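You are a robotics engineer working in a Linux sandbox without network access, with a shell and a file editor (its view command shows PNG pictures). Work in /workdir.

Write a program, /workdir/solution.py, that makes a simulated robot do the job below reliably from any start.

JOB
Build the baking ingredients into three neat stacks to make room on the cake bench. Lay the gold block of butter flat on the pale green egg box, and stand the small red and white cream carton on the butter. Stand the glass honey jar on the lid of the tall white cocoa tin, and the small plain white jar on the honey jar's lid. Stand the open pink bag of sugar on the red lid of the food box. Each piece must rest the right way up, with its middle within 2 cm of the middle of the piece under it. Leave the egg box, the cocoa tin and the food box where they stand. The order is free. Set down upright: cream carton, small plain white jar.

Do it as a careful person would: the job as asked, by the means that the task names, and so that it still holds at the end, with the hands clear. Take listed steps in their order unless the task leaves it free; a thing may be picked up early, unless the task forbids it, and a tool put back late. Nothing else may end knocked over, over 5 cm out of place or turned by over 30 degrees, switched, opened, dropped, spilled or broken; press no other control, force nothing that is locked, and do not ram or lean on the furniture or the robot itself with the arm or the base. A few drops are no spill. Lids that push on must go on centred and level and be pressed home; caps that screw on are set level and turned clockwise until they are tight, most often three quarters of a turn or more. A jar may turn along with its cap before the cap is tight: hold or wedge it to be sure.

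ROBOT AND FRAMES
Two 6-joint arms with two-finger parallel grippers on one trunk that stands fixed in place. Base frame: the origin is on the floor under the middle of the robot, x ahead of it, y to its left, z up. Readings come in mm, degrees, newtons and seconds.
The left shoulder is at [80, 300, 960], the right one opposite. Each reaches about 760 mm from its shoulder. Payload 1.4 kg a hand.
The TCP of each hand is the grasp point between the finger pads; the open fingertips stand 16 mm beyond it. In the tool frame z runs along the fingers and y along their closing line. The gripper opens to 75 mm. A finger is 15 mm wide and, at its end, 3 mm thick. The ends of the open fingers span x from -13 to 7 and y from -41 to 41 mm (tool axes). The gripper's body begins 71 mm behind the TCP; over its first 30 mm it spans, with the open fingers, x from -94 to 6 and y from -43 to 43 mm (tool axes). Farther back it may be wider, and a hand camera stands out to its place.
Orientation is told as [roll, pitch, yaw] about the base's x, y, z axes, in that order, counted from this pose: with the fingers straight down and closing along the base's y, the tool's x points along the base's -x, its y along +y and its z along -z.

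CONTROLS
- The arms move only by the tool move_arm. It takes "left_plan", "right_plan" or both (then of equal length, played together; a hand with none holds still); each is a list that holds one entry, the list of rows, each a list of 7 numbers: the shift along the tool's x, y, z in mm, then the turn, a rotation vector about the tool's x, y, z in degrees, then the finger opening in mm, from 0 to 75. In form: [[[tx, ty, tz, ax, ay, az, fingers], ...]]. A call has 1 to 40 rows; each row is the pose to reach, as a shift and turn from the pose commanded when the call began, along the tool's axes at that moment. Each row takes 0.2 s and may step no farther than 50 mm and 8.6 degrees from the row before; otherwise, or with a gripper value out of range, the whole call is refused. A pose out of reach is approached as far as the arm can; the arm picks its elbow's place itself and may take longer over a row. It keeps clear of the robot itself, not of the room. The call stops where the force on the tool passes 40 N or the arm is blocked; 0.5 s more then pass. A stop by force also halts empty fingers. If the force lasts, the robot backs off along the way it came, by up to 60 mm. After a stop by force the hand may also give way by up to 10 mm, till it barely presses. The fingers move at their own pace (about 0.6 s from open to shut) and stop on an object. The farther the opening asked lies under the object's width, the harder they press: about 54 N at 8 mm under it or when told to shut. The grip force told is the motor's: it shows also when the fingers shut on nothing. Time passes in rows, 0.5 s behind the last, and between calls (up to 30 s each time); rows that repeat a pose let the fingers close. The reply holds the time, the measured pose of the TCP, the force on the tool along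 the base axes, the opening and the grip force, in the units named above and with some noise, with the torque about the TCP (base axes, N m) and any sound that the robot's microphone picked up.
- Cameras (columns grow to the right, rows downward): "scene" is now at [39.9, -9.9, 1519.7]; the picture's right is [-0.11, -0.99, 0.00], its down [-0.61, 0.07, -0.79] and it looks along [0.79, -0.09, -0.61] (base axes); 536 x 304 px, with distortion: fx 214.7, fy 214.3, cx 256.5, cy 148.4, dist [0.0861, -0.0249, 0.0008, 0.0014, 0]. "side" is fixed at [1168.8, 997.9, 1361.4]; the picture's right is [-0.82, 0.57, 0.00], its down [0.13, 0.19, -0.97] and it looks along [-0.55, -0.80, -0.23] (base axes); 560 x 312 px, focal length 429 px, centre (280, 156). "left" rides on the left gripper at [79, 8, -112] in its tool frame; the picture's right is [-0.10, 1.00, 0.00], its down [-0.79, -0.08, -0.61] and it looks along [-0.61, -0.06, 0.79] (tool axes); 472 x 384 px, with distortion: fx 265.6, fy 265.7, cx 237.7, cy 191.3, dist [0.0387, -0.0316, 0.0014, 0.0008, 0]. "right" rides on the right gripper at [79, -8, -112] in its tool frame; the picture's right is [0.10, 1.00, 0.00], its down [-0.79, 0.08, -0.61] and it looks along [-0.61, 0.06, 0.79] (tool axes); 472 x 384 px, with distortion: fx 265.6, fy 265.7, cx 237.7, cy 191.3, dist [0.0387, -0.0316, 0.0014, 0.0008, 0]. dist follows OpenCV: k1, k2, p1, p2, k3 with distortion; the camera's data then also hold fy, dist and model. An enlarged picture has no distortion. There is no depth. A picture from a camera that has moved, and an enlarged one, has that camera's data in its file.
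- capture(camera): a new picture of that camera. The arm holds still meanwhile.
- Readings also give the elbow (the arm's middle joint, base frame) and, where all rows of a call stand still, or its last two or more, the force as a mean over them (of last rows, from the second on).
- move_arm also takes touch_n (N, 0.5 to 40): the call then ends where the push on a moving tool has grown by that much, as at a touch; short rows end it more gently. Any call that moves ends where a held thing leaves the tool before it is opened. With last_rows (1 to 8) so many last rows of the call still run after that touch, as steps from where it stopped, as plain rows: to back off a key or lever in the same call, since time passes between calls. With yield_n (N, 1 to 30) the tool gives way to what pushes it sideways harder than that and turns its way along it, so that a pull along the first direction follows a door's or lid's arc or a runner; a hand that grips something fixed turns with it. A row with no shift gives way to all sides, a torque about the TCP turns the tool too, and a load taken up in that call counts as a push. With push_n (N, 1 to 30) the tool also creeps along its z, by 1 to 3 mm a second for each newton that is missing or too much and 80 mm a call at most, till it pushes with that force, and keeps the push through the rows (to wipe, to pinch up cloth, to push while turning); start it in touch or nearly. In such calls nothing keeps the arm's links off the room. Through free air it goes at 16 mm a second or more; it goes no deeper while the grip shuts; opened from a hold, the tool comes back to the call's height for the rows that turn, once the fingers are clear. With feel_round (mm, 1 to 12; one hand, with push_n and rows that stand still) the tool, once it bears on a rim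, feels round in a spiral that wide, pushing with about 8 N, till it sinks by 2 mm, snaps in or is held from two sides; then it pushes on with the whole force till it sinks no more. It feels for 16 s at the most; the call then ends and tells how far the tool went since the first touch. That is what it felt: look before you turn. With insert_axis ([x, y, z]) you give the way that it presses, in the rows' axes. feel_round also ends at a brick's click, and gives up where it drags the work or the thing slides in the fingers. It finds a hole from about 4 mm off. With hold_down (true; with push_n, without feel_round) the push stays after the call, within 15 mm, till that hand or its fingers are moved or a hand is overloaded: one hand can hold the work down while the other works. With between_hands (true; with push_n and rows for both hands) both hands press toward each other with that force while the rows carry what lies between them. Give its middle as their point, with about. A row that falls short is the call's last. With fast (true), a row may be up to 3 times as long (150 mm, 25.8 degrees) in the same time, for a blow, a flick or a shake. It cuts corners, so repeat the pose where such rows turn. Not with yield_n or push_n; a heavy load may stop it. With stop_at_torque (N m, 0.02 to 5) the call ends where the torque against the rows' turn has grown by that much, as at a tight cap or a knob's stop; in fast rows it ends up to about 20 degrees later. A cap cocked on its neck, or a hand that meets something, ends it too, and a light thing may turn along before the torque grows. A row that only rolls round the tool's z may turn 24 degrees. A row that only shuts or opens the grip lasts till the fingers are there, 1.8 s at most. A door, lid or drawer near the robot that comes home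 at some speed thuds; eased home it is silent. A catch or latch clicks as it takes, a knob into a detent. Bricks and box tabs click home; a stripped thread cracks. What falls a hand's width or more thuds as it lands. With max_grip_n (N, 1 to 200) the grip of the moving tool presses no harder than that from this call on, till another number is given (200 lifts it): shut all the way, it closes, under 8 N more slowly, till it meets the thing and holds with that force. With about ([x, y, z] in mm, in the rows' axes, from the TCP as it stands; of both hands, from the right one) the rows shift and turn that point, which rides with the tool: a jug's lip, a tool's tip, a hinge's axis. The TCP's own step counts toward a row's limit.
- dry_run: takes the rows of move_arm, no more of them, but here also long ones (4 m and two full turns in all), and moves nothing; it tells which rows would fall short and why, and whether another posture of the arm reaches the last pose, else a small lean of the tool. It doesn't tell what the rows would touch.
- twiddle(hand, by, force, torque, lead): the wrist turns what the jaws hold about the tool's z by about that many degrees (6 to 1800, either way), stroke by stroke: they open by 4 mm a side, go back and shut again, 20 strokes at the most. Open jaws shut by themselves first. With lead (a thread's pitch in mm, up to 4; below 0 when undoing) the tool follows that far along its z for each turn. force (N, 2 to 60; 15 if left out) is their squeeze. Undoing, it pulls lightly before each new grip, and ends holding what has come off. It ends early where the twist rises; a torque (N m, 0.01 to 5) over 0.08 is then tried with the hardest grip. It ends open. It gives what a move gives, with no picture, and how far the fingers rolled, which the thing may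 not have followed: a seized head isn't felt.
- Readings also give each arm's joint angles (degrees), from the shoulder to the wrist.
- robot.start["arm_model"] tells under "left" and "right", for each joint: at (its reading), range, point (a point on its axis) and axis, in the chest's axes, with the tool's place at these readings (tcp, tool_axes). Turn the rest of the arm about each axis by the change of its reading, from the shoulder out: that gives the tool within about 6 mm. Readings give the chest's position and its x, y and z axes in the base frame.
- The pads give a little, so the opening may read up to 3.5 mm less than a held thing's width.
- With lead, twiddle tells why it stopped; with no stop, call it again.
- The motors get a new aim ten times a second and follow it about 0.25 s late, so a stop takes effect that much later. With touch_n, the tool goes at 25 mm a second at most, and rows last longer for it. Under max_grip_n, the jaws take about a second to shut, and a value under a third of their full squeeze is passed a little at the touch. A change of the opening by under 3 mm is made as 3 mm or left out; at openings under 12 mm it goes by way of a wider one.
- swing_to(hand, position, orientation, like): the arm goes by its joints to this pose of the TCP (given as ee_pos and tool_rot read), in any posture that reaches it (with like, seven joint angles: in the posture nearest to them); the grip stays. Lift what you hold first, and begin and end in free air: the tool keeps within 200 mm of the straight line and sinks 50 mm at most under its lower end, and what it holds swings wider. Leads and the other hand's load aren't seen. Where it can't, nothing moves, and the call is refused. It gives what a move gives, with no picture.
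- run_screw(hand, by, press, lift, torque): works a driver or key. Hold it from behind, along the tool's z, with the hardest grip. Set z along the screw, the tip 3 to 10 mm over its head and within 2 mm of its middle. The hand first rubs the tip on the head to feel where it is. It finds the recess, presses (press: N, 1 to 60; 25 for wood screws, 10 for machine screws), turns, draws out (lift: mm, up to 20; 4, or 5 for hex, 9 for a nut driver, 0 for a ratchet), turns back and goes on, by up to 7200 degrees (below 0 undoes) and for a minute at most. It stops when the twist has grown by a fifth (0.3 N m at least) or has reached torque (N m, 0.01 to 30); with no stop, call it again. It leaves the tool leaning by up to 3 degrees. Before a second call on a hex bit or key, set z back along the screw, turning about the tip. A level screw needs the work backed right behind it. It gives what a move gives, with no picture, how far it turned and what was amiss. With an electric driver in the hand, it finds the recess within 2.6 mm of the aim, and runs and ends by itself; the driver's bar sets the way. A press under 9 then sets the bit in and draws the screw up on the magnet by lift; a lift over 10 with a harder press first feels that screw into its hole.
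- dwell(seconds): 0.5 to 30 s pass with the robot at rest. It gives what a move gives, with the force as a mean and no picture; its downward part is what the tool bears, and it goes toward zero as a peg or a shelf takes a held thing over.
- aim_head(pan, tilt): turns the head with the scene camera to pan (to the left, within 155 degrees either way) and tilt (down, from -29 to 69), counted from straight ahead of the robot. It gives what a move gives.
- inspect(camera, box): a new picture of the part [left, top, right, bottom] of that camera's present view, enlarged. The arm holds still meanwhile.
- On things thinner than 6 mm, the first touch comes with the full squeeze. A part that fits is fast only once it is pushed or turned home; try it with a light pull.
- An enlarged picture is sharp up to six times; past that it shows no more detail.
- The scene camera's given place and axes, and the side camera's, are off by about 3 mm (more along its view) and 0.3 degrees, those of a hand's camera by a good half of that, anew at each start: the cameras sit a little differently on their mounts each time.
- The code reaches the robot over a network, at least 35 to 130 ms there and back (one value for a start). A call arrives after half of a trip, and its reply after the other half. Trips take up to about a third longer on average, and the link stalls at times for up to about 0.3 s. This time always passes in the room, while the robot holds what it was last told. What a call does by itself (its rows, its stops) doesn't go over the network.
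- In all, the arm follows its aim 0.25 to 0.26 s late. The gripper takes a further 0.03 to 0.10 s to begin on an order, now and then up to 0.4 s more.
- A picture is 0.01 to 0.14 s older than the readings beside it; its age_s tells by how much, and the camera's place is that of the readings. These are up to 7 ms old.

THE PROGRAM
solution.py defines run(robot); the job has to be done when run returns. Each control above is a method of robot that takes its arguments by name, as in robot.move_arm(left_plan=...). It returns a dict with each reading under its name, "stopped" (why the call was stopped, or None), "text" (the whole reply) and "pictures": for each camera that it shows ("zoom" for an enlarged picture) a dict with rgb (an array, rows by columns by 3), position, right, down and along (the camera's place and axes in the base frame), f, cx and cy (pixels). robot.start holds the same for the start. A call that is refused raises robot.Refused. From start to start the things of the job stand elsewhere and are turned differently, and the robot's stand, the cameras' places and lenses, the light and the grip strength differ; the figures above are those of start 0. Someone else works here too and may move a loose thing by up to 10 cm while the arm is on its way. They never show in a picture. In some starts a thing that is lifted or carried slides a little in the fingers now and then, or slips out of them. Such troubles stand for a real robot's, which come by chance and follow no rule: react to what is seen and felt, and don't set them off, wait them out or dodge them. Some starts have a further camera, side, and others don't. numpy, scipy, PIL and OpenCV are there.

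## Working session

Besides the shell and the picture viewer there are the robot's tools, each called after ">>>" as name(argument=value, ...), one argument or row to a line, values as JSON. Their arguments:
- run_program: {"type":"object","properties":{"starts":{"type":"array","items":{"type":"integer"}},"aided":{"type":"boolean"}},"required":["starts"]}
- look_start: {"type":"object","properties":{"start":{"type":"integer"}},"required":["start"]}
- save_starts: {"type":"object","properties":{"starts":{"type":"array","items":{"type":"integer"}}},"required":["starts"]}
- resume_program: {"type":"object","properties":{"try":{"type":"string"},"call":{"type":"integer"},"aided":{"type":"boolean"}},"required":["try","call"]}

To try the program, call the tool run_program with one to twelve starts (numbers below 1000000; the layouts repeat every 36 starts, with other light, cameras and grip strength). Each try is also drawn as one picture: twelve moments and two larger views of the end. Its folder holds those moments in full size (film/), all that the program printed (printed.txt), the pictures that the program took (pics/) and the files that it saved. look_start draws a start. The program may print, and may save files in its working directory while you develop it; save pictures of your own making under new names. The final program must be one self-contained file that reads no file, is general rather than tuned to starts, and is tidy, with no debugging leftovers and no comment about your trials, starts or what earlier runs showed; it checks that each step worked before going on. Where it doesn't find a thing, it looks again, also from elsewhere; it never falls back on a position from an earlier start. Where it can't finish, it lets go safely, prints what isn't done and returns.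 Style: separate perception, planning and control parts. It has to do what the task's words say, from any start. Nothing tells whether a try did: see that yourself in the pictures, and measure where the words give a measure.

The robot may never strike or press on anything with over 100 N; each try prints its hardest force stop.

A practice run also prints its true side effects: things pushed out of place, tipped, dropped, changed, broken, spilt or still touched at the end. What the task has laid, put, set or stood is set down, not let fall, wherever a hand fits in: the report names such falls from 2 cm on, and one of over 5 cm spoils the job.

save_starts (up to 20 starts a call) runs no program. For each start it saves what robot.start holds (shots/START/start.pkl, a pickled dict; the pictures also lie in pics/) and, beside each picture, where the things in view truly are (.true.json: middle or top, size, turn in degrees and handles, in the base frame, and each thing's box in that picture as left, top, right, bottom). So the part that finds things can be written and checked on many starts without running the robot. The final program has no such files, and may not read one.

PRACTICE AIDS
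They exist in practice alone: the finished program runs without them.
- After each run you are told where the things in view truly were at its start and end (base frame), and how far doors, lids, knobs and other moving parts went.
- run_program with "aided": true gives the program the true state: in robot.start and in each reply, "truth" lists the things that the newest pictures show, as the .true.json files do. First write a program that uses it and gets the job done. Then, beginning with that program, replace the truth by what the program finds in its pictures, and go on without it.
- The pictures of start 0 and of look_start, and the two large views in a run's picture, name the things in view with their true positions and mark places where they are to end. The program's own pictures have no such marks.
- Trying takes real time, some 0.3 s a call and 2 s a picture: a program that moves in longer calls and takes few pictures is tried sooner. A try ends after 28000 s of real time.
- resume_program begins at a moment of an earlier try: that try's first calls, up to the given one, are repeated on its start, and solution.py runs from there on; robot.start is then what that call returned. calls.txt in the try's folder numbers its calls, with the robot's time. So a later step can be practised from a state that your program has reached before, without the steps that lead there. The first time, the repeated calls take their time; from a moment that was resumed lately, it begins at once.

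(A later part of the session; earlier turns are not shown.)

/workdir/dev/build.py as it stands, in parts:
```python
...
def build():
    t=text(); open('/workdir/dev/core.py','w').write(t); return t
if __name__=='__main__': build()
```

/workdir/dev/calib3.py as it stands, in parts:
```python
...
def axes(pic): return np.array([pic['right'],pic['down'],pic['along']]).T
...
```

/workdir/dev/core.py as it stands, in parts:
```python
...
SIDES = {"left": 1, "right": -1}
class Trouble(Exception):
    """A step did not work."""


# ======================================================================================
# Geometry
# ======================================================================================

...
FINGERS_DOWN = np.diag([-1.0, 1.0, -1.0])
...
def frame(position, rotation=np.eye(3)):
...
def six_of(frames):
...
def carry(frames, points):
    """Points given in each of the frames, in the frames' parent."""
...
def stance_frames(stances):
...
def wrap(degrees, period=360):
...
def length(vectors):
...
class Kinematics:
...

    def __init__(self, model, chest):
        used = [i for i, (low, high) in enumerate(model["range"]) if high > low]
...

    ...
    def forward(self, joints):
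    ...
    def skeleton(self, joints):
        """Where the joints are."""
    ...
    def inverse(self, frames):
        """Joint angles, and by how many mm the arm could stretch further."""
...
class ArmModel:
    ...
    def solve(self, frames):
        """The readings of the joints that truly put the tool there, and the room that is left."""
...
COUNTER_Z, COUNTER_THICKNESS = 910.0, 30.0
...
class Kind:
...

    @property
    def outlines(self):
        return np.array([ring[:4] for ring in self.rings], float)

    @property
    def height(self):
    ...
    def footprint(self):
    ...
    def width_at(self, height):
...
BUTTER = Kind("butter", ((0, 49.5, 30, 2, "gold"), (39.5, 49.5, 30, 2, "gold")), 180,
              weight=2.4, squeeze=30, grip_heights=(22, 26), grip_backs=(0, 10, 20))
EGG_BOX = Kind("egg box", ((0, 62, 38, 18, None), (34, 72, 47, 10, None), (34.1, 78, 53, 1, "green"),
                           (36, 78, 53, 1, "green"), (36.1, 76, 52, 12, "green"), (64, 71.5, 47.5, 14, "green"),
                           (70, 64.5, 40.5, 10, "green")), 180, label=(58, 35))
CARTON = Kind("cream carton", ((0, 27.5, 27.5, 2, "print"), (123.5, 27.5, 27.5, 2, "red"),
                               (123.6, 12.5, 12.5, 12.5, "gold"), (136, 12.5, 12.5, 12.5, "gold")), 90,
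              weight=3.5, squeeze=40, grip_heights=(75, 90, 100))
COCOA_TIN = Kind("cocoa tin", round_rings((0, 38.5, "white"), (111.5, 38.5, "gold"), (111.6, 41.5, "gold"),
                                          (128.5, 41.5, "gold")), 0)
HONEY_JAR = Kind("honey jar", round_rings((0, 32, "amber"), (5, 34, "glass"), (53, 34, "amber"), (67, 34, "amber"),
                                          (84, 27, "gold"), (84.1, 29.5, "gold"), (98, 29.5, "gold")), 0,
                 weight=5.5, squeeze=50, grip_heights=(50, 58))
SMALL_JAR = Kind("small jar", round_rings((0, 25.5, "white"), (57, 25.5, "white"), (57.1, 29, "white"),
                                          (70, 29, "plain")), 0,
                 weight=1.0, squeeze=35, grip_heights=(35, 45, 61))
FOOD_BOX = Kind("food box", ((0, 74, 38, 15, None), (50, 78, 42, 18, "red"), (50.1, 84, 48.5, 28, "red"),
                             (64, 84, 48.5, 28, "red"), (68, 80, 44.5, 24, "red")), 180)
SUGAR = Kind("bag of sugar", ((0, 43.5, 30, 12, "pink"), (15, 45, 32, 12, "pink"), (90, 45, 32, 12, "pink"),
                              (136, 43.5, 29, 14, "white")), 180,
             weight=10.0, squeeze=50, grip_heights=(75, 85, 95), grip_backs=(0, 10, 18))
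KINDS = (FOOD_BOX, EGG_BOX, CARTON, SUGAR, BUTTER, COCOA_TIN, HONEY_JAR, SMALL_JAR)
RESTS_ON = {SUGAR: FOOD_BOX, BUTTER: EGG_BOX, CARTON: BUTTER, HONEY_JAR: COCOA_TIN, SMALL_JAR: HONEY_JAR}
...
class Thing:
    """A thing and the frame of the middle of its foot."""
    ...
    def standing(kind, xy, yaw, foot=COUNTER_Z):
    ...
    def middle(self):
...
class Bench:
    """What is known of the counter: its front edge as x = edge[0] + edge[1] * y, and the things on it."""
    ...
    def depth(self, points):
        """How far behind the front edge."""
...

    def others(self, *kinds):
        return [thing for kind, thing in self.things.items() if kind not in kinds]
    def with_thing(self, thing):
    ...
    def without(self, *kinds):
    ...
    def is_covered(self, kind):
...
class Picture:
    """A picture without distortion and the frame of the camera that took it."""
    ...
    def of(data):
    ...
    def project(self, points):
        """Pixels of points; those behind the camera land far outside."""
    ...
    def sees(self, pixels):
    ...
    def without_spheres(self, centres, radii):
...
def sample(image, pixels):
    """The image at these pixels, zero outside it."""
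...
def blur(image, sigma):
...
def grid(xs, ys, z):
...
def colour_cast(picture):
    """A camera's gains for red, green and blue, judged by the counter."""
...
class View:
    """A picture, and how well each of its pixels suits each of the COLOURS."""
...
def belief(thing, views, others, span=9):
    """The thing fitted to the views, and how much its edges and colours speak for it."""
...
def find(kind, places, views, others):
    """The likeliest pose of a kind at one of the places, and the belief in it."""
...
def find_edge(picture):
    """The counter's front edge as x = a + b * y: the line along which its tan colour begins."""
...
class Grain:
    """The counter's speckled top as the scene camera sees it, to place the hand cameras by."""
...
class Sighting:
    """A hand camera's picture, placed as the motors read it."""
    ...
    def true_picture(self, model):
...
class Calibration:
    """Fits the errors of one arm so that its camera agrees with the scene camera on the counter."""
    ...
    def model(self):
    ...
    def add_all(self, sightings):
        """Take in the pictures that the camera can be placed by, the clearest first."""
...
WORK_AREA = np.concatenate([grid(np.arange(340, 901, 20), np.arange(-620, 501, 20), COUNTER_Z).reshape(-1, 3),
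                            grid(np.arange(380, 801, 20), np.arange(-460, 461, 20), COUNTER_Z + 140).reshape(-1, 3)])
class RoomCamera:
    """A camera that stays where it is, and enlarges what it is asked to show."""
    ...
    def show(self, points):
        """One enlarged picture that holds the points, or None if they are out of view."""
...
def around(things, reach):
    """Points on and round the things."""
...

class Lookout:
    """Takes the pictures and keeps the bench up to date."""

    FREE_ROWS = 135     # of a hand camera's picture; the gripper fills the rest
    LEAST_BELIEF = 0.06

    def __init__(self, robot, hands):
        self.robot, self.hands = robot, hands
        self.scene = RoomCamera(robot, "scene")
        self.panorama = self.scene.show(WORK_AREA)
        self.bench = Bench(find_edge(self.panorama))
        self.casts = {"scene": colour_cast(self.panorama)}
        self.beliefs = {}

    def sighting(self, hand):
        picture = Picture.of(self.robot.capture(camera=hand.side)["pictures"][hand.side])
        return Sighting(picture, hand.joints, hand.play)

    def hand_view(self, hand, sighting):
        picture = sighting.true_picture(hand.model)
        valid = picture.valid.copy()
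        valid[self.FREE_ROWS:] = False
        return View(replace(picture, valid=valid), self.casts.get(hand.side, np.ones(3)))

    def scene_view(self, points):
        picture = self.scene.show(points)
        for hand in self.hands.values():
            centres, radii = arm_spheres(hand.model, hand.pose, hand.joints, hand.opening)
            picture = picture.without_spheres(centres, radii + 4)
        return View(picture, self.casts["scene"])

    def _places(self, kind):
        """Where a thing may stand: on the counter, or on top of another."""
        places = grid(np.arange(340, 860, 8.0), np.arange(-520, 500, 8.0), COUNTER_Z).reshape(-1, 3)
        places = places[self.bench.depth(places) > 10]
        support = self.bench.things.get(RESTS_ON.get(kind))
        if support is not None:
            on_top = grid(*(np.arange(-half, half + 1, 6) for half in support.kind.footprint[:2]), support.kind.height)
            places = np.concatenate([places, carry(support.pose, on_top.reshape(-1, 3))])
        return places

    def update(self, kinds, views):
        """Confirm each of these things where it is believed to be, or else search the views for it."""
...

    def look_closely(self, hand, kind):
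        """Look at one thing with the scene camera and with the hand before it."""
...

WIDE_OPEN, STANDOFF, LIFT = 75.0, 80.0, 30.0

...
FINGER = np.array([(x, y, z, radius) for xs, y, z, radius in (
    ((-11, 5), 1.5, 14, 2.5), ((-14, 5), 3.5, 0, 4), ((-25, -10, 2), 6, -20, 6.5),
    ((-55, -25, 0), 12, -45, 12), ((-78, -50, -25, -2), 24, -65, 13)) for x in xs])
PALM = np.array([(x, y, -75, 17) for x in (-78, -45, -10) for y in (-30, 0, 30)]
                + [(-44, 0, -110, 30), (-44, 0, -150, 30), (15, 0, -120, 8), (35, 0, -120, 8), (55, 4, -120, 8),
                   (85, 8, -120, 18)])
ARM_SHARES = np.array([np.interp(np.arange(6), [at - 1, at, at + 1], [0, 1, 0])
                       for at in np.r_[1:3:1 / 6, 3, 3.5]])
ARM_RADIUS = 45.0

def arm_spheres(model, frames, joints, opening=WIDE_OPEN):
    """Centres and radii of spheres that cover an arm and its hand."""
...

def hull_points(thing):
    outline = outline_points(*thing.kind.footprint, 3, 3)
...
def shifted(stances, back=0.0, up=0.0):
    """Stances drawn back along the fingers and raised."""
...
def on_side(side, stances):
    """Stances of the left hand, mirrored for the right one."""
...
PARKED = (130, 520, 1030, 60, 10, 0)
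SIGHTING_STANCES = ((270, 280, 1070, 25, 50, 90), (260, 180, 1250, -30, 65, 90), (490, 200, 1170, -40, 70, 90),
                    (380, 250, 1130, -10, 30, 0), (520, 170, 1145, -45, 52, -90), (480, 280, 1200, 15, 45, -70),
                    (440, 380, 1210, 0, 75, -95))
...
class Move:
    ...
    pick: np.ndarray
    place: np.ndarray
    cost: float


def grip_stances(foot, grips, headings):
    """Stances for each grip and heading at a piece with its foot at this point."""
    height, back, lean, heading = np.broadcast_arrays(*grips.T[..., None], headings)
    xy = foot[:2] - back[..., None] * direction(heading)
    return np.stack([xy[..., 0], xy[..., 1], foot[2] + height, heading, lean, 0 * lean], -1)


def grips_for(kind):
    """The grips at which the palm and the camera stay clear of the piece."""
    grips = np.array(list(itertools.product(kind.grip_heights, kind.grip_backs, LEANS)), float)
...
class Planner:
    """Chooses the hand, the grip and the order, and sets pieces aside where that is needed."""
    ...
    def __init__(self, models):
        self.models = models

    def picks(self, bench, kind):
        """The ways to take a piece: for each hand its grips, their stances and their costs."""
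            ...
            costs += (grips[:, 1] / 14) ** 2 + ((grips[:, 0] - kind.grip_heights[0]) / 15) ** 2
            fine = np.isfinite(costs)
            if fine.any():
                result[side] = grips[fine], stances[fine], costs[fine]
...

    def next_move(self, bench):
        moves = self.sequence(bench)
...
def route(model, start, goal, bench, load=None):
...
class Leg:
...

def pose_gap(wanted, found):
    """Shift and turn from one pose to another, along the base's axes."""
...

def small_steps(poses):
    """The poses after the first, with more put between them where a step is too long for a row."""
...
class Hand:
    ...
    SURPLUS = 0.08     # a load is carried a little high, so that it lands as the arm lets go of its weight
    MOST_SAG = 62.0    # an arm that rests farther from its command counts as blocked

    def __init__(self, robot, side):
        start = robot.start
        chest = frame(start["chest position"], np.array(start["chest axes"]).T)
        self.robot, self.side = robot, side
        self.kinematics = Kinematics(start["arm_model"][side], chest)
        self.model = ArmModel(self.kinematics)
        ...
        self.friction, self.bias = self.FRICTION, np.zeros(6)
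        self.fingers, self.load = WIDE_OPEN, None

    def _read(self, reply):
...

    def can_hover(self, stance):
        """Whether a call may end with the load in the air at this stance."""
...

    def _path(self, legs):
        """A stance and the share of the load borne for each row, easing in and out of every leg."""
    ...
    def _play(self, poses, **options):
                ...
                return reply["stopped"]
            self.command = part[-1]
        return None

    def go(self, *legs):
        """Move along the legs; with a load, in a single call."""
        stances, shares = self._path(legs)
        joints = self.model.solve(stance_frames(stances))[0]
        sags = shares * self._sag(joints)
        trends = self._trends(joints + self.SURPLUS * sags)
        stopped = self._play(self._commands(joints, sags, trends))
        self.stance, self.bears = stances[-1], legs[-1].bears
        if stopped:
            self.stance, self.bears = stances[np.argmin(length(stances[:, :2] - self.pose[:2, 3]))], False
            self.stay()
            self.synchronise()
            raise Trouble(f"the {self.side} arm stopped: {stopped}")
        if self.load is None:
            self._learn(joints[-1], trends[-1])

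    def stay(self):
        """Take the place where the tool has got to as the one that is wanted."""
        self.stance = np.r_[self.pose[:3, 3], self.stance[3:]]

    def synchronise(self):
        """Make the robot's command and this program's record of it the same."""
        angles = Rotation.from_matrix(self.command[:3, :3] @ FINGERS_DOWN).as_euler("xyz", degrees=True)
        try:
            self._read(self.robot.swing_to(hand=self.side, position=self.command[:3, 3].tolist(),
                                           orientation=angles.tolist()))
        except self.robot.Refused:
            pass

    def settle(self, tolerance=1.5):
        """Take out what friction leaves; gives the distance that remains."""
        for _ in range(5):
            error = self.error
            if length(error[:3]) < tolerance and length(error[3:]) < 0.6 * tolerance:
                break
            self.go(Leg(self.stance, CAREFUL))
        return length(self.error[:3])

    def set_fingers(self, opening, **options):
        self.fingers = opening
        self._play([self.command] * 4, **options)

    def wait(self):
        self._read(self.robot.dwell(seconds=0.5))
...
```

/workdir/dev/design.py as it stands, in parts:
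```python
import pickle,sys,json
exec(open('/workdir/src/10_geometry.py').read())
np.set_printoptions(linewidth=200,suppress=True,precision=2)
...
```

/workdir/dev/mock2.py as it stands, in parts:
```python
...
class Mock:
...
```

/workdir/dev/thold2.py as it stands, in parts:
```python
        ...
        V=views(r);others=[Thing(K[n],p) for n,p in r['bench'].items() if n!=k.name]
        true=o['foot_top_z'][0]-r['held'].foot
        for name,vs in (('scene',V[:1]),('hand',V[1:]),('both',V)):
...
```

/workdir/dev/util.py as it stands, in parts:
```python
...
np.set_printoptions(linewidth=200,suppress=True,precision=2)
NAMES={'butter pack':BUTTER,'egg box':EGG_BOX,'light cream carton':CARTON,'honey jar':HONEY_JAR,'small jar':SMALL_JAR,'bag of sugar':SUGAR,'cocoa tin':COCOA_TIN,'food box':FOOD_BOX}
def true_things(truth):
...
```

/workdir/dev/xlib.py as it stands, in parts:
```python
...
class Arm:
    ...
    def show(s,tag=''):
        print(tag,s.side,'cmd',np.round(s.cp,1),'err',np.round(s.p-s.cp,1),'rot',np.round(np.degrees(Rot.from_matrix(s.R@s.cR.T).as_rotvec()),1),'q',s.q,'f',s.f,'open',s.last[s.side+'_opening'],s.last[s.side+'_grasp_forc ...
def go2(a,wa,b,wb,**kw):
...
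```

View /workdir/tmp/m.png

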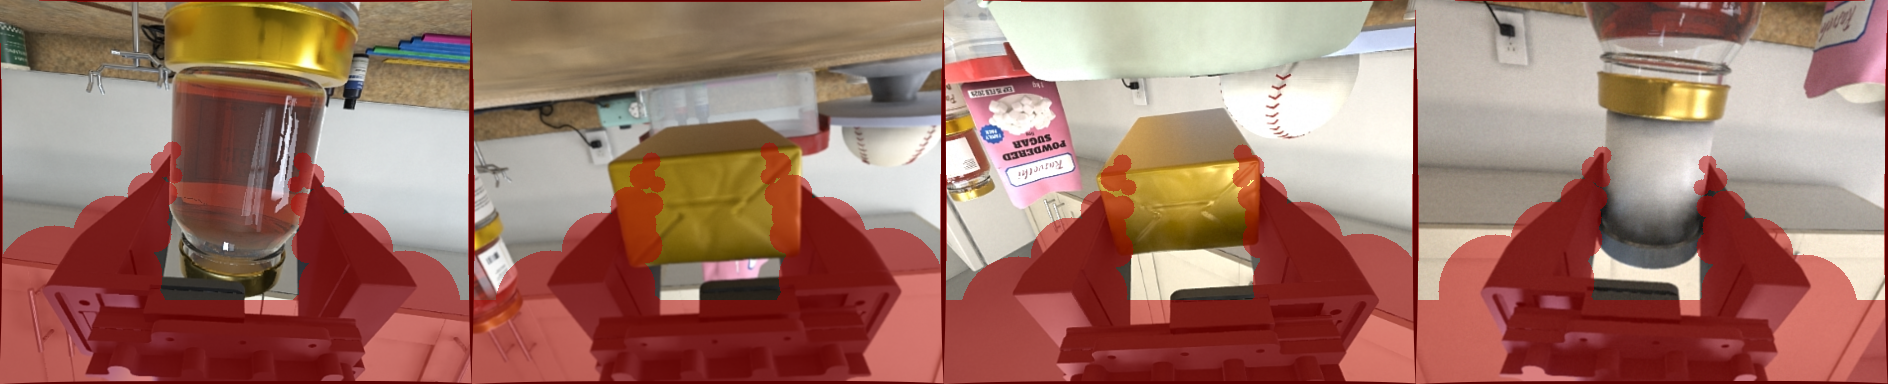

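```bash
cd /workdir; python3 - <<'E'
def sub(path,old,new,count=1):
    t=open(path).read();assert old in t,(path,old);open(path,'w').write(t.replace(old,new) if count==0 else t.replace(old,new,count))
def between(path,a,b,new):
    t=open(path).read();i=t.index(a);j=t.index(b,i) if b else len(t);open(path,'w').write(t[:i]+new+t[j:])
sub('src/10_geometry.py','''    """A step did not work."""
''','''    """A step did not work."""


class Mishap(Trouble):
    """A step did not work because something slipped or was moved."""
''')
sub('src/20_things.py','weight=3.5','weight=3.9');sub('src/20_things.py','weight=1.0','weight=1.4');sub('src/20_things.py','weight=5.5','weight=5.8')
p='src/60_planning.py'
between(p,'def arm_spheres','def hull_points','''def finger_spheres(opening):
    finger = FINGER + [0, opening / 2, 0, 0]
    return np.concatenate([finger, finger * [1, -1, 1, 1]])


def arm_spheres(model, frames, joints, opening=WIDE_OPEN):
    """Centres and radii of spheres that cover an arm and its hand."""
    hand = np.concatenate([finger_spheres(opening), PALM * [1, np.sign(model.kinematics.pillar[1]), 1, 1]])
    arm = ARM_SHARES @ model.kinematics.skeleton(joints) + model.shift
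    return np.concatenate([carry(frames, hand[:, :3]), arm], -2), np.r_[hand[:, 3], [ARM_RADIUS] * len(ARM_SHARES)]


''')
sub(p,'''    place: np.ndarray
    cost: float
''','''    place: np.ndarray
    cost: float

    @property
    def load(self):
        """The piece in the tool's frame, with its x along the hand's heading."""
        return Thing(self.goal.kind, np.linalg.inv(stance_frames(self.place)) @ self.goal.pose)

    def aimed_at(self, piece):
        """The same move for a piece that stands a little differently."""
        turned = wrap(piece.yaw - self.piece.yaw, piece.kind.symmetry) if piece.kind.symmetry else 0
        return replace(self, piece=piece, pick=grip_stances(piece.pose[:3, 3], self.grip[None], self.pick[3] + turned)[0, 0])
''')
sub(p,'''        self.models = models
''','''        self.models = models
        self.failures = []
''')
sub(p,'''            fine = np.isfinite(costs)
            if fine.any():''','''            costs += sum(8.0 * (np.abs(grips[:, 2] - failure.grip[2]) <= 10) for failure in self.failures
                         if (failure.piece.kind, failure.side) == (kind, side))
            fine = np.isfinite(costs)
            if fine.any():''')
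sub(p,'WIDE_OPEN, STANDOFF, LIFT = 75.0, 80.0, 30.0','WIDE_OPEN, STANDOFF, LIFT = 75.0, 80.0, 36.0')

p='src/70_control.py'
between(p,'def pose_gap','def small_steps','''def landing(stance):
    """The legs that bring a load down to rest and take its weight off the arm."""
    return [Leg(shifted(stance, up=-3), CAREFUL, bears) for bears in (True, False)]


def pose_gap(wanted, found):
    """Shift and turn from one pose to another, along the base's axes."""
    return six_of(frame(wanted[:3, 3] - found[:3, 3], wanted[:3, :3] @ found[:3, :3].T))


''')
sub(p,'''    MOST_SAG = 62.0    # an arm that rests farther from its command counts as blocked
''','')
sub(p,'self.fingers, self.load = WIDE_OPEN, None','self.fingers, self.load, self.held_width = WIDE_OPEN, None, 0.0')
between(p,'    def can_hover','    def _path','''    def sag_at(self, stance):
        """How far from its command the tool would hang with the load in the air."""
        joints = self.model.solve(stance_frames(stance))[0]
        sag = self._sag(joints)
        lead = sag * (1 + self.LOAD_FRICTION) + np.sign(sag) * self.friction
        return length(pose_gap(*self.kinematics.forward(np.array([joints, joints + lead])))[:3])

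''')
between(p,'    def go(self','    def settle','''    def go(self, *legs):
        """Move along the legs; with a load, in a single call."""
        stances, shares = self._path(legs)
        joints = self.model.solve(stance_frames(stances))[0]
        sags = shares * self._sag(joints)
        trends = self._trends(joints + self.SURPLUS * sags)
        stopped = self._play(self._commands(joints, sags, trends))
        self.stance, self.bears = stances[-1], legs[-1].bears
        if self.load is not None and ("left the tool" in stopped or abs(self.opening - self.held_width) > 3.5):
            name, self.load = self.load.kind.name, None
            self._catch_up(stances)
            raise Mishap(f"the {name} slipped out of the fingers")
        if stopped:
            self._catch_up(stances)
            raise Trouble(f"the {self.side} arm {stopped}")
        if self.load is None:
            self._learn(joints[-1], trends[-1])

    def _catch_up(self, stances):
        """Hold the tool where a move along these stances has left it."""
        self.stance = stances[np.argmin(length((stances[:, :3] - self.pose[:3, 3]) * [1, 1, 0.3]))]
        self.stay()
        self.bears = self.load is not None
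        self.synchronise()

    def stay(self):
        """Take the place where the tool has got to as the one that is wanted."""
        self.stance = np.r_[self.pose[:3, 3], self.stance[3:]]

    def synchronise(self):
        """Command the wanted stance outright, so that later rows count from a known pose."""
        joints = self.model.solve(stance_frames(self.stance))[0]
        command = self._commands(joints, self.bears * self._sag(joints), 0)
        angles = Rotation.from_matrix(command[:3, :3] @ FINGERS_DOWN).as_euler("xyz", degrees=True)
        try:
            reply = self.robot.swing_to(hand=self.side, position=command[:3, 3].tolist(), orientation=angles.tolist())
        except self.robot.Refused:
            return
        self._read(reply)
        self.command = command

''')
sub(p,'''            self.command = part[-1]
        return None''','''            self.command = part[-1]
        return ""''')
between(p,'    def set_fingers','    def wait','''    def _set_fingers(self, opening, **options):
        self.fingers = opening
        self._play([self.command] * 4, **options)

    def grip(self, load, width):
        """Shut the fingers on a piece of this width."""
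        self._set_fingers(0.0, max_grip_n=load.kind.squeeze)
        if not -8 < self.opening - width < 5:
            raise Trouble(f"the fingers did not close on the {load.kind.name}")
        self.load, self.held_width = load, self.opening

    def release(self):
        """Take the strain off the arm and open the fingers."""
        self.stay()
        self.go(Leg(self.stance, CAREFUL))
        self._set_fingers(WIDE_OPEN)
        self.load = None

''')

p='src/44_find.py'
t=open(p).read()
t+='''

def slide_between(before, after):
    """By how much a held piece has slid down; each of the two is a picture and where the piece should be in it."""
    slides = np.arange(-8, 61)
    strips = []
    for picture, held in (before, after):
        half_length, half_width, _ = held.kind.outlines[1, 1:]
        side = grid(np.arange(-65.0, held.kind.height + 15), np.linspace(-0.55, 0.55, 15) * half_width, -half_length)
        pixels = picture.project(carry(held.pose, side[..., ::-1].reshape(-1, 3))).reshape(side.shape[:2] + (2,))
        change = np.gradient(sample(np.log(blur(picture.rgb.astype(np.float32), 1.5) + 25), pixels), axis=0)
        seen = cv2.erode(picture.sees(pixels).astype(np.uint8), np.ones((3, 1)))
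        strips.append((np.tanh(change / 0.08) * seen[..., None]).reshape(len(side), -1))
    own = strips[0][60:-10]
    shifted_strips = np.array([strips[1][60 - slide:][:len(own)] for slide in slides])
    scores = np.sum(shifted_strips * own, axis=(1, 2)) / np.sqrt(np.sum(shifted_strips ** 2, axis=(1, 2)) + 1)
    return slides[np.argmax(scores * (1 - np.abs(slides) / 300))]
'''
open(p,'w').write(t)

p='src/55_eyes.py'
between(p,'class Lookout',None,'''class Lookout:
    """Takes the pictures and keeps the bench up to date."""

    FREE_ROWS = 275       # of a hand camera's picture; the gripper's body fills the rest
    LEAST_BELIEF = 0.06
    NEARBY = 140.0        # how far a thing may have been moved

    def __init__(self, robot, hands):
        self.robot, self.hands = robot, hands
        self.scene = RoomCamera(robot, "scene")
        self.panorama = self.scene.show(WORK_AREA)
        self.bench = Bench(find_edge(self.panorama))
        self.casts = {"scene": colour_cast(self.panorama)}
        self.beliefs = {}

    def sighting(self, hand):
        picture = Picture.of(self.robot.capture(camera=hand.side)["pictures"][hand.side])
        picture.valid[self.FREE_ROWS:] = False
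        fingers = finger_spheres(hand.opening)
        picture = picture.without_spheres(carry(hand.read_pose, fingers[:, :3]), fingers[:, 3] + 2)
        return Sighting(picture, hand.joints, hand.play)

    def hand_view(self, hand, sighting):
        return View(sighting.true_picture(hand.model), self.casts[hand.side])

    def scene_view(self, points):
        picture = self.scene.show(points)
        for hand in self.hands.values():
            centres, radii = arm_spheres(hand.model, hand.pose, hand.joints, hand.opening)
            picture = picture.without_spheres(centres, radii + 4)
        return View(picture, self.casts["scene"])

    def load_picture(self, hand):
        """The hand camera's picture, and where the load should be in it."""
        return self.sighting(hand).true_picture(hand.model), Thing(hand.load.kind, hand.pose @ hand.load.pose)

    def _places(self, kind):
        """Where a thing may stand: on the counter, or on the thing that it belongs on."""
        places = grid(np.arange(340, 860, 8.0), np.arange(-520, 500, 8.0), COUNTER_Z).reshape(-1, 3)
        places = places[self.bench.depth(places) > 10]
        support = self.bench.things.get(RESTS_ON.get(kind))
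        if support is not None:
            on_top = grid(*(np.arange(-half, half + 1, 6) for half in support.kind.footprint[:2]), support.kind.height)
            places = np.concatenate([places, carry(support.pose, on_top.reshape(-1, 3))])
        return places

    def _follow(self, kind, views, bench):
        """A known thing where it was, unless it shows clearly better nearby; and the belief in that."""
        before, others = bench.things[kind], bench.others(kind)
        here = belief(before, views, others)
        if here[1] > 0.7 * self.beliefs[kind]:
            return here
        places = self._places(kind)
        there = find(kind, places[length(places[:, :2] - before.xy) < self.NEARBY], views, others)
        return there if there[1] > max(1.6 * here[1], 0.45 * self.beliefs[kind]) else here

    def _uncovered(self):
        return [kind for kind in self.bench.things if not self.bench.is_covered(kind)]

    def search(self, views):
        """Look all over for the things that are missing."""
        for kind in self.bench.missing:
            thing, strength = find(kind, self._places(kind), views, self.bench.others())
            if strength > self.LEAST_BELIEF:
                self.bench = self.bench.with_thing(thing)
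                self.beliefs.setdefault(kind, strength)

    def survey(self):
        """With the arms out of the way, find every thing anew."""
        views = [self.scene_view(WORK_AREA if self.bench.missing else around(self.bench.others(), 90))]
        for kind in self._uncovered():
            thing, strength = self._follow(kind, views, self.bench)
            self.bench = self.bench.with_thing(thing) if strength > self.LEAST_BELIEF / 2 else self.bench.without(kind)
        self.search(views)

    def look_closely(self, hand, kind):
        """Check that nothing has been moved, and give the piece before the hand as both cameras see it."""
        views = [self.scene_view(around(self.bench.others(), 90))]
        for other in self._uncovered():
            self._check_unmoved(other, views, self.bench)
        views.append(self.hand_view(hand, self.sighting(hand)))
        piece, strength = belief(self.bench.things[kind], views, self.bench.others(kind), 5)
        if strength < self.LEAST_BELIEF / 2:
            raise Trouble(f"the {kind.name} is not before the hand")
        return piece

    def check_support(self, hand, kind):
        """Check that the thing under a hovering load has not been moved."""
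        bench = self.bench.with_thing(Thing(hand.load.kind, hand.pose @ hand.load.pose))
        self._check_unmoved(kind, [self.scene_view(around([bench.things[kind]], 90))], bench)

    def _check_unmoved(self, kind, views, bench):
        thing, strength = self._follow(kind, views, bench)
        if strength > 0.45 * self.beliefs[kind] and length(thing.xy - bench.things[kind].xy) > 9:
            self.bench = self.bench.with_thing(thing)
            raise Mishap(f"the {kind.name} has been moved")
''')
sub('src/20_things.py','''    def others(self, *kinds):''','''    @property
    def missing(self):
        return [kind for kind in KINDS if kind not in self.things]

    def others(self, *kinds):''')
E
cat > src/80_job.py <<'E'


# ======================================================================================
# The job
# ======================================================================================

class Job:
    MOST_MOVES, MOST_SEARCHES = 16, 3
    LEAST_FIXES = 3
    MOST_SLIDE = 14.0
    # A call that ends with the tool sagging much more than this counts as blocked, and the load sinks.
    MOST_SAG_OVER_COUNTER, MOST_SAG_OVER_STACK = 76.0, 62.0

    def __init__(self, robot):
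        self.robot = robot
        self.hands = {side: Hand(robot, side) for side in SIDES}
        self.planner = Planner({})
        self.lookout = None

    @property
    def bench(self):
        return self.lookout.bench

    def set_up(self):
        """Take the arms out of the picture, find out how they truly move, and find the things."""
        for hand in self.hands.values():
            back = hand.stance - [60, 0, 0, 0, 0, 0]
            hand.go(*(Leg(stance, FREE) for stance in (back, shifted(back, up=100), on_side(hand.side, PARKED))))
            hand.synchronise()
        self.lookout = Lookout(self.robot, self.hands)
        grain = Grain(self.lookout.panorama)
        for hand in self.hands.values():
            self.calibrate(hand, grain)
        self.lookout.survey()

    def calibrate(self, hand, grain):
        """Show a hand's camera the counter; an arm that can't be placed by that is not used."""
        calibration = Calibration(hand.kinematics, grain)
        for offset in (0, [25, -30, 15, 0, -5, 0]):
            sightings = []
            for stance in on_side(hand.side, np.add(SIGHTING_STANCES, offset)):
                hand.go(Leg(stance, FREE))
                hand.wait()
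                sightings.append(self.lookout.sighting(hand))
            hand.go(Leg(on_side(hand.side, PARKED), FREE))
            calibration.add_all(sightings)
            if len(calibration.fixes) >= self.LEAST_FIXES:
                self.planner.models[hand.side] = hand.model = calibration.model
                self.lookout.casts[hand.side] = np.median([colour_cast(s.true_picture(hand.model)) for s in sightings], axis=0)
                return

    def look_round(self):
        """Look for missing things with the hands' cameras too."""
        views = [self.lookout.scene_view(WORK_AREA)]
        for hand in (self.hands[side] for side in self.planner.models):
            for stance in on_side(hand.side, SIGHTING_STANCES[:2]):
                self.travel(hand, stance)
                hand.wait()
                views.append(self.lookout.hand_view(hand, self.lookout.sighting(hand)))
            self.park(hand)
        self.lookout.search(views)

    def travel(self, hand, goal):
        hand.go(*(Leg(stance, FREE) for stance in route(hand.model, hand.stance, goal, self.bench)))

    def park(self, hand):
        try:
            self.travel(hand, on_side(hand.side, PARKED))
        except Trouble:
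            hand.go(Leg(shifted(hand.stance, back=50, up=30), CAREFUL))
            self.travel(hand, on_side(hand.side, PARKED))
        hand.synchronise()

    def laden_way(self, hand, move, start, end):
        """The legs that carry a move's piece to just above a stance."""
        way = route(hand.model, start, shifted(end, up=LIFT), self.bench.without(move.piece.kind), move.load)
        return [Leg(stance, LADEN, True) for stance in way]

    def take(self, hand, move):
        kind = move.piece.kind
        for back in (0.75 * STANDOFF, 0):
            hand.go(Leg(shifted(move.pick, back=back), CAREFUL))
            if hand.settle() > 6:
                raise Trouble(f"the {hand.side} hand does not get to the {kind.name}")
        hand.grip(move.load, kind.width_at(move.grip[0]))

    def transfer(self, hand, move, way):
        """Lift, carry and set down, with a look after the lift and before the landing if the load is light enough."""
        kind, lifted = move.piece.kind, shifted(move.pick, up=LIFT)
        gripped = self.lookout.load_picture(hand)
        legs, slide = [Leg(move.pick, CAREFUL, True), Leg(lifted, CAREFUL, True)], 0
        if hand.sag_at(lifted) < self.MOST_SAG_OVER_COUNTER:
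            hand.go(*legs)
            legs, slide = [], slide_between(gripped, self.lookout.load_picture(hand))
            if slide > self.MOST_SLIDE:
                hand.go(*landing(shifted(move.pick, up=slide)))
                raise Mishap(f"the {kind.name} slid in the fingers")
        legs += way
        if hand.sag_at(way[-1].stance) < self.MOST_SAG_OVER_STACK:
            hand.go(*legs)
            legs, slide = [], slide_between(gripped, self.lookout.load_picture(hand))
            if move.goal.foot > COUNTER_Z:
                self.lookout.check_support(hand, RESTS_ON[kind])
        hand.go(*legs, *landing(shifted(move.place, up=min(slide, self.MOST_SLIDE))))
        offset = hand.pose[:3, 3] - move.place[:3]
        if length(offset[:2]) > 16 or not -10 < offset[2] < 30:
            hand.go(Leg(hand.stance, CAREFUL, True), Leg(shifted(move.place, up=LIFT), CAREFUL, True),
                    *self.laden_way(hand, move, shifted(move.place, up=LIFT), move.pick), *landing(move.pick))
            raise Trouble(f"the {kind.name} did not come to rest where it should")
        self.lookout.bench = self.bench.with_thing(move.goal)

    def carry_out(self, move):
        hand = self.hands[move.side]
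        self.travel(hand, shifted(move.pick, back=STANDOFF))
        hand.settle(3.0)
        move = move.aimed_at(self.lookout.look_closely(hand, move.piece.kind))
        way = self.laden_way(hand, move, shifted(move.pick, up=LIFT), move.place)
        try:
            self.take(hand, move)
            self.transfer(hand, move, way)
        finally:
            if hand.bears:
                hand.go(*self.laden_way(hand, move, hand.stance, move.pick), *landing(move.pick))
            hand.release()
            hand.go(Leg(shifted(hand.stance, back=STANDOFF), CAREFUL))

    def work(self):
        self.set_up()
        searches = 0
        for _ in range(self.MOST_MOVES):
            if self.bench.missing and searches < self.MOST_SEARCHES:
                searches += 1
                self.look_round()
            move = self.planner.next_move(self.bench)
            if move is None:
                return
            try:
                self.carry_out(move)
            except Trouble as trouble:
                print(f"Trying again: {trouble}.")
                if not isinstance(trouble, Mishap):
                    self.planner.failures.append(move)
            self.park(self.hands[move.side])
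            self.lookout.survey()

    def report(self):
        for kind, support in RESTS_ON.items():
            off_centre = self.bench.off_centre(kind) if self.lookout else np.inf
            if off_centre < 20:
                print(f"The {kind.name} stands on the {support.name}, {off_centre:.0f} mm from its middle.")
            else:
                print(f"Not done: the {kind.name} does not stand on the middle of the {support.name}.")


def run(robot):
    job = Job(robot)
    try:
        job.work()
    except (Trouble, robot.Refused) as trouble:
        print(f"Giving up: {trouble}.")
    job.report()
E
cat > dev/spy.py <<'E'
"""Dev-only logging round the program in core.py."""
import sys,pickle,time,json,traceback,warnings; sys.path.insert(0,'/workdir/dev')
import core
from core import *
from xlib import watchdog
warnings.simplefilter('ignore')
np.set_printoptions(linewidth=220,suppress=True,precision=1)
NAMES={'butter pack':BUTTER,'egg box':EGG_BOX,'light cream carton':CARTON,'honey jar':HONEY_JAR,'small jar':SMALL_JAR,'bag of sugar':SUGAR,'cocoa tin':COCOA_TIN,'food box':FOOD_BOX}
class Spy:
    def __init__(s,robot):
        s.r=robot;s.start=robot.start;s.Refused=robot.Refused;s.truth={};s.t=0;s.n=0;s.last=robot.start;s.note(robot.start);s.rec=[]
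    def note(s,r):
        s.t=r.get('time_s',s.t)
        if 'left_ee_pos' in r: s.last=r
        T={NAMES[o['name']]:o for o in r.get('truth') or [] if o['name'] in NAMES}
        for o in r.get('truth') or []:
            k,h=(FOOD_BOX,68) if o['name']=='lid' and o['size'][0]>160 else (SMALL_JAR,70) if o['name']=='jar lid' else (COCOA_TIN,129) if o['name']=='lid' and 80<o['size'][0]<95 else (None,0)
            if k and k not in T: z=o['foot_top_z'][1];T[k]=dict(o,centre=[*o['centre'][:2],z-h/2-2],foot_top_z=[z-h,z])
        for k,o in T.items():
            old=s.truth.get(k);s.truth[k]=o
            if old and (length(np.subtract(old['centre'],o['centre']))>2.5 or abs(old['tilt']-o['tilt'])>1):
                print(f'      truth {k.name}: {old["centre"]} -> {o["centre"]} foot {o["foot_top_z"][0]} yaw {o["yaw"]} tilt {o["tilt"]}')
    def __getattr__(s,name):
        f=getattr(s.r,name)
        def call(**kw):
            try: r=f(**kw)
            except s.Refused as e: print('      ! refused',name,e);raise
            s.n+=1;s.note(r)
            for k in r:
                if 'reach' in k or 'sound' in k or 'heard' in k: print('      !',k,r[k])
            if r.get('stopped'): print('      ! stopped',r['stopped'])
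            return r
        return call
def true_thing(spy,k):
    o=spy.truth.get(k)
    return o and Thing.standing(k,o['centre'][:2],o['yaw'],o['foot_top_z'][0])
def wrap_method(cls,name,before=None,after=None):
    f=getattr(cls,name)
    def g(*a,**kw):
        if before: before(*a,**kw)
        r=f(*a,**kw)
        if after: after(r,*a,**kw)
        return r
    setattr(cls,name,g)
def say(m): return m and f'{m.piece.kind.name}:{m.side} grip{m.grip} pick{m.pick[:4]} place{m.place[:4]} cost {m.cost:.1f}'+('' if m.goal.foot>915 else ' PARK')
P=lambda p:(cv2.imencode('.png',p.rgb)[1],p.pose,p.focal,p.centre,np.packbits(p.valid))
def unP(t):
    rgb=cv2.imdecode(t[0],1);return Picture(rgb,t[1],t[2],t[3],np.unpackbits(t[4])[:rgb.shape[0]*rgb.shape[1]].reshape(rgb.shape[:2])>0)
def run(robot,verbose=True,seconds=5000):
    sys.stdout=open('log.txt','w',buffering=1);watchdog(seconds);spy=Spy(robot);T=lambda:f'[{spy.t:6.1f} #{spy.n}]'
    def state(h): return f'{h.side[0]} at{h.pose[:3,3]} err{h.error} dq{(h.kinematics.inverse(h.command)[0]-h.joints)} gap {length(h.command[:3,3]-h.read_pose[:3,3]):.0f} {f"B{h.sag_at(h.stance):.0f}" if h.bears else ""} open {h.opening} f{np.array(spy.last[h.side+"_wrist_force"])}'
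    if verbose: wrap_method(Hand,'go',after=lambda r,h,*l:print(T(),'  go',len(l),l[-1].pace,state(h)))
    wrap_method(Hand,'settle',after=lambda r,h,*a:print(T(),f' settled {r:.1f} F',h.friction*10,'b',h.bias*10))
    wrap_method(Hand,'_set_fingers',after=lambda r,h,*a,**k:print(T(),' fingers',a,k,state(h),spy.last[h.side+'_grasp_force']))
    wrap_method(Planner,'next_move',after=lambda r,*a:print(T(),'MOVE',say(r)))
    wrap_method(Calibration,'add_all',after=lambda r,c,s:(print(T(),'CAL',len(c.fixes),c.errors[[0,1,2,3,4,5,12,13,14]]),record('cal',None,errors=c.errors,sight=[(P(x.picture),x.joints,x.play) for x in s])))
    def record(tag,L,**more):
        d=dict(tag=tag,n=spy.n,truth={k.name:o for k,o in spy.truth.items()},**more)
        if L: d.update(casts=dict(L.casts),edge=L.bench.edge,bench={k.name:t.pose for k,t in L.bench.things.items()},beliefs={k.name:b for k,b in L.beliefs.items()})
        pickle.dump(d,REC);REC.flush()
    REC=open('rec.pkl','wb')
    wrap_method(Lookout,'__init__',after=lambda r,L,*a:record('pano',L,pic=P(L.panorama),model=spy.start['arm_model'],chest=(spy.start['chest position'],spy.start['chest axes'])))
    wrap_method(Lookout,'scene_view',after=lambda r,L,*a:record('scene',L,pic=P(r.picture),why=sys._getframe(2).f_code.co_name,held=[(h.load.kind.name,h.pose@h.load.pose) for h in L.hands.values() if h.load is not None]))
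    wrap_method(Lookout,'hand_view',after=lambda r,L,h,s:record('hand',L,pic=P(r.picture),side=h.side,pose=h.pose))
    wrap_method(Lookout,'load_picture',after=lambda r,L,h:record('load',L,pic=P(r[0]),kind=r[1].kind.name,held=r[1].pose,side=h.side,pose=h.pose,bears=h.bears))
    def off(t):
        tt=true_thing(spy,t.kind);k=t.kind
        return f'{t.pose[:3,3]-tt.pose[:3,3]}'+(f'{wrap(t.yaw-tt.yaw,k.symmetry):.0f}d' if k.symmetry else '') if tt else f'@{t.pose[:3,3]}'
    F=[]
    wrap_method(Lookout,'_follow',after=lambda r,L,k,v,b:F.append(f'{k.name[:5]} {r[1]:.2f} {off(r[0])}'))
    def flush(tag): print(T(),tag,' | '.join(F));F.clear()
    wrap_method(Lookout,'search',before=lambda L,v:(F and flush('SURVEY'),setattr(L,'was',L.bench.missing)),after=lambda r,L,v:L.was and print(T(),'SEARCH',' | '.join(f'{k.name[:5]} {L.beliefs[k]:.2f} {off(L.bench.things[k])}' if k in L.bench.things else f'{k.name[:5]} LOST' for k in L.was)))
    wrap_method(Lookout,'look_closely',after=lambda r,L,h,k:(flush('REVIEW'),print(T(),'CLOSE',k.name,off(r))))
    wrap_method(Lookout,'check_support',after=lambda r,*a:flush('SUPPORT'))
    def slid(r,b,a):
        tb=true_thing(spy,a[1].kind);print(T(),'SLIDE',a[1].kind.name,r,*(('true foot-held',round(tb.foot-a[1].foot,1),'tilt',spy.truth[tb.kind]['tilt']) if tb else ()))
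    wrap_method(core,'slide_between',after=slid)
    if HOOK: HOOK(spy)
    try: core.run(spy)
    except Exception: traceback.print_exc(file=sys.stdout)
    print(T(),'END cpu',time.process_time())
HOOK=None
E
cat > solution.py <<'E'
import sys; sys.path.insert(0,'/workdir/dev'); import spy
def run(robot):
    spy.run(robot)
E
export OMP_NUM_THREADS=1; python3 dev/build.py; cd dev; timeout 500 python3 tplan.py $(seq 0 23) 2>&1 | cut -c1-220
```

```text
0 5 hon:r h50 b0 L75 12>0 c0.0 | bag:r h75 b0 L85 0>18 c1.0 | but:l h26 b20 L80 0>-18 c11.3 | cre:l h75 b0 L65 -47>-18 c2.3 | sma:r h35 b0 L80 -6>0 c3.5 2.2s
1 5 hon:r h50 b0 L60 24>-6 c0.0 | bag:r h75 b0 L85 0>24 c1.9 | but:r h26 b10 L75 0>42 c8.0 | cre:l h75 b0 L65 -19>-18 c0.4 | sma:r h35 b0 L70 0>-6 c0.0 1.8s
2 5 hon:r h50 b0 L65 18>6 c0.0 | sma:r h35 b0 L75 -6>6 c0.0 | but:l h26 b20 L80 0>-42 c5.1 | bag:r h75 b10 L75 0>18 c1.4 | cre:l h75 b0 L65 -44>-12 c0.9 2.2s
3 5 hon:r h50 b0 L65 18>12 c0.0 | bag:r h75 b0 L85 0>24 c1.8 | but:l h26 b10 L65 0>-60 c4.9 | cre:l h75 b0 L65 -39>-12 c0.6 | sma:r h35 b0 L75 0>12 c0.0 3.0s
4 5 hon:r h50 b0 L65 12>6 c0.0 | bag:r h75 b10 L75 0>24 c1.7 | but:l h26 b0 L50 0>-12 c3.7 | cre:l h75 b0 L65 1>-12 c0.5 | sma:r h35 b0 L70 0>6 c0.0 2.9s
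5 5 but:l h26 b0 L70 0>24 c3.4 | cre:l h75 b0 L70 33>-18 c2.5 | bag:r h75 b10 L75 0>18 c1.4 | hon:r h50 b0 L70 6>6 c0.0 | sma:r h35 b0 L80 -6>6 c1.6 2.4s
6 5 but:l h26 b20 L80 0>-54 c11.4 | cre:l h75 b0 L75 0>0 c0.0 | hon:r h50 b0 L80 24>12 c0.0 | bag:l h75 b18 L80 0>-24 c4.5 | sma:r h35 b0 L85 0>12 c10.6 1.4s
7 5 hon:r h50 b0 L60 24>6 c0.0 | bag:r h75 b0 L85 0>24 c1.7 | but:l h26 b0 L80 0>-36 c2.9 | cre:l h75 b0 L65 -32>-12 c0.1 | sma:r h35 b0 L75 0>6 c0.0 3.3s
8 5 hon:r h50 b0 L65 18>6 c0.0 | bag:r h75 b0 L85 0>24 c1.3 | but:l h26 b0 L55 0>-12 c2.9 | cre:l h75 b0 L65 -19>-12 c0.3 | sma:r h35 b0 L75 0>6 c1.3 3.1s
9 5 but:l h26 b0 L80 0>48 c4.4 | cre:l h75 b0 L75 -41>-6 c2.1 | hon:r h50 b0 L85 24>6 c2.6 | bag:l h75 b18 L80 0>-24 c4.9 | sma:r h35 b0 L80 0>6 c5.3 1.5s
10 5 bag:r h75 b10 L90 0>30 c4.0 | but:l h26 b0 L60 0>30 c3.3 | cre:l h75 b0 L65 -42>-6 c2.0 | hon:r h50 b0 L70 -12>12 c4.5 | sma:r h35 b0 L80 0>12 c4.1 2.5s
11 5 hon:r h50 b0 L75 18>-6 c0.0 | bag:r h75 b0 L90 0>24 c1.1 | sma:r h35 b0 L80 0>-6 c3.8 | but:l h26 b20 L85 0>0 c20.0 | cre:l h75 b0 L65 -16>0 c0.0 1.0s
12 5 hon:r h50 b0 L60 12>-6 c0.0 | bag:r h75 b10 L75 0>18 c1.9 | but:l h26 b0 L60 0>-12 c2.6 | cre:l h75 b0 L65 6>-18 c0.5 | sma:r h35 b0 L70 -6>-6 c0.0 3.8s
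13 5 bag:r h75 b0 L85 0>18 c1.0 | but:l h26 b0 L50 0>-30 c4.0 | cre:r h75 b0 L95 21>42 c1.8 | hon:r h50 b0 L70 12>0 c0.0 | sma:r h35 b0 L80 -6>0 c2.1 1.4s
14 5 bag:l h75 b0 L85 0>-24 c1.7 | but:l h26 b0 L75 0>-30 c2.2 | cre:l h75 b0 L65 -50>0 c2.2 | hon:r h50 b0 L70 18>12 c0.0 | sma:r h35 b0 L80 0>12 c2.2 3.5s
15 5 bag:r h75 b10 L90 0>24 c2.1 | but:l h26 b10 L65 0>-42 c4.2 | cre:l h75 b0 L65 -46>0 c2.2 | hon:r h50 b0 L75 0>12 c1.7 | sma:r h35 b0 L85 0>12 c9.9 0.9s
16 5 bag:r h75 b0 L90 0>6 c1.8 | but:l h26 b0 L80 0>-48 c4.1 | cre:l h75 b0 L75 -2>0 c0.0 | hon:r h50 b0 L70 6>0 c2.6 | sma:r h35 b0 L85 -6>0 c8.8 2.0s
17 5 bag:r h75 b0 L85 0>24 c1.1 | but:l h26 b10 L80 0>-48 c4.2 | cre:l h75 b0 L65 31>-6 c2.5 | hon:r h50 b0 L70 6>6 c0.1 | sma:r h35 b0 L80 0>6 c1.7 2.7s
18 5 bag:r h75 b18 L90 0>18 c7.0 | but:r h26 b0 L80 0>42 c1.5 | cre:l h75 b0 L65 -10>-18 c0.1 | hon:r h50 b0 L75 6>0 c0.0 | sma:r h35 b0 L80 -6>0 c5.1 3.0s
19 5 but:l h26 b20 L55 0>-24 c5.6 | hon:r h50 b0 L75 12>12 c0.3 | sma:r h35 b0 L80 0>12 c5.6 | bag:l h75 b0 L85 0>-24 c1.7 | cre:l h75 b0 L65 -20>0 c0.5 2.8s
20 5 bag:r h75 b10 L80 0>18 c1.0 | but:l h26 b20 L75 0>24 c6.4 | hon:r h50 b0 L85 -6>-6 c1.3 | cre:l h75 b0 L85 -2>-12 c0.2 | sma:r h35 b0 L85 -6>-6 c8.8 1.0s
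21 5 bag:l h75 b10 L90 0>-24 c1.8 | but:l h26 b10 L50 0>12 c4.2 | cre:l h75 b0 L70 13>0 c0.0 | hon:r h50 b0 L75 6>0 c0.2 | sma:r h35 b0 L80 0>0 c4.4 2.0s
22 4 bag:l h75 b10 L85 0>-24 c3.1 | hon:r h50 b0 L85 18>12 c0.0 | but:l h26 b0 L60 0>24 c11.2 | cre:l h75 b0 L75 8>0 c0.0 1.7s
23 3 hon:r h50 b0 L65 18>-6 c0.0 | bag:r h75 b0 L85 0>24 c1.6 | sma:r h35 b0 L75 0>-6 c0.0 0.8s
```

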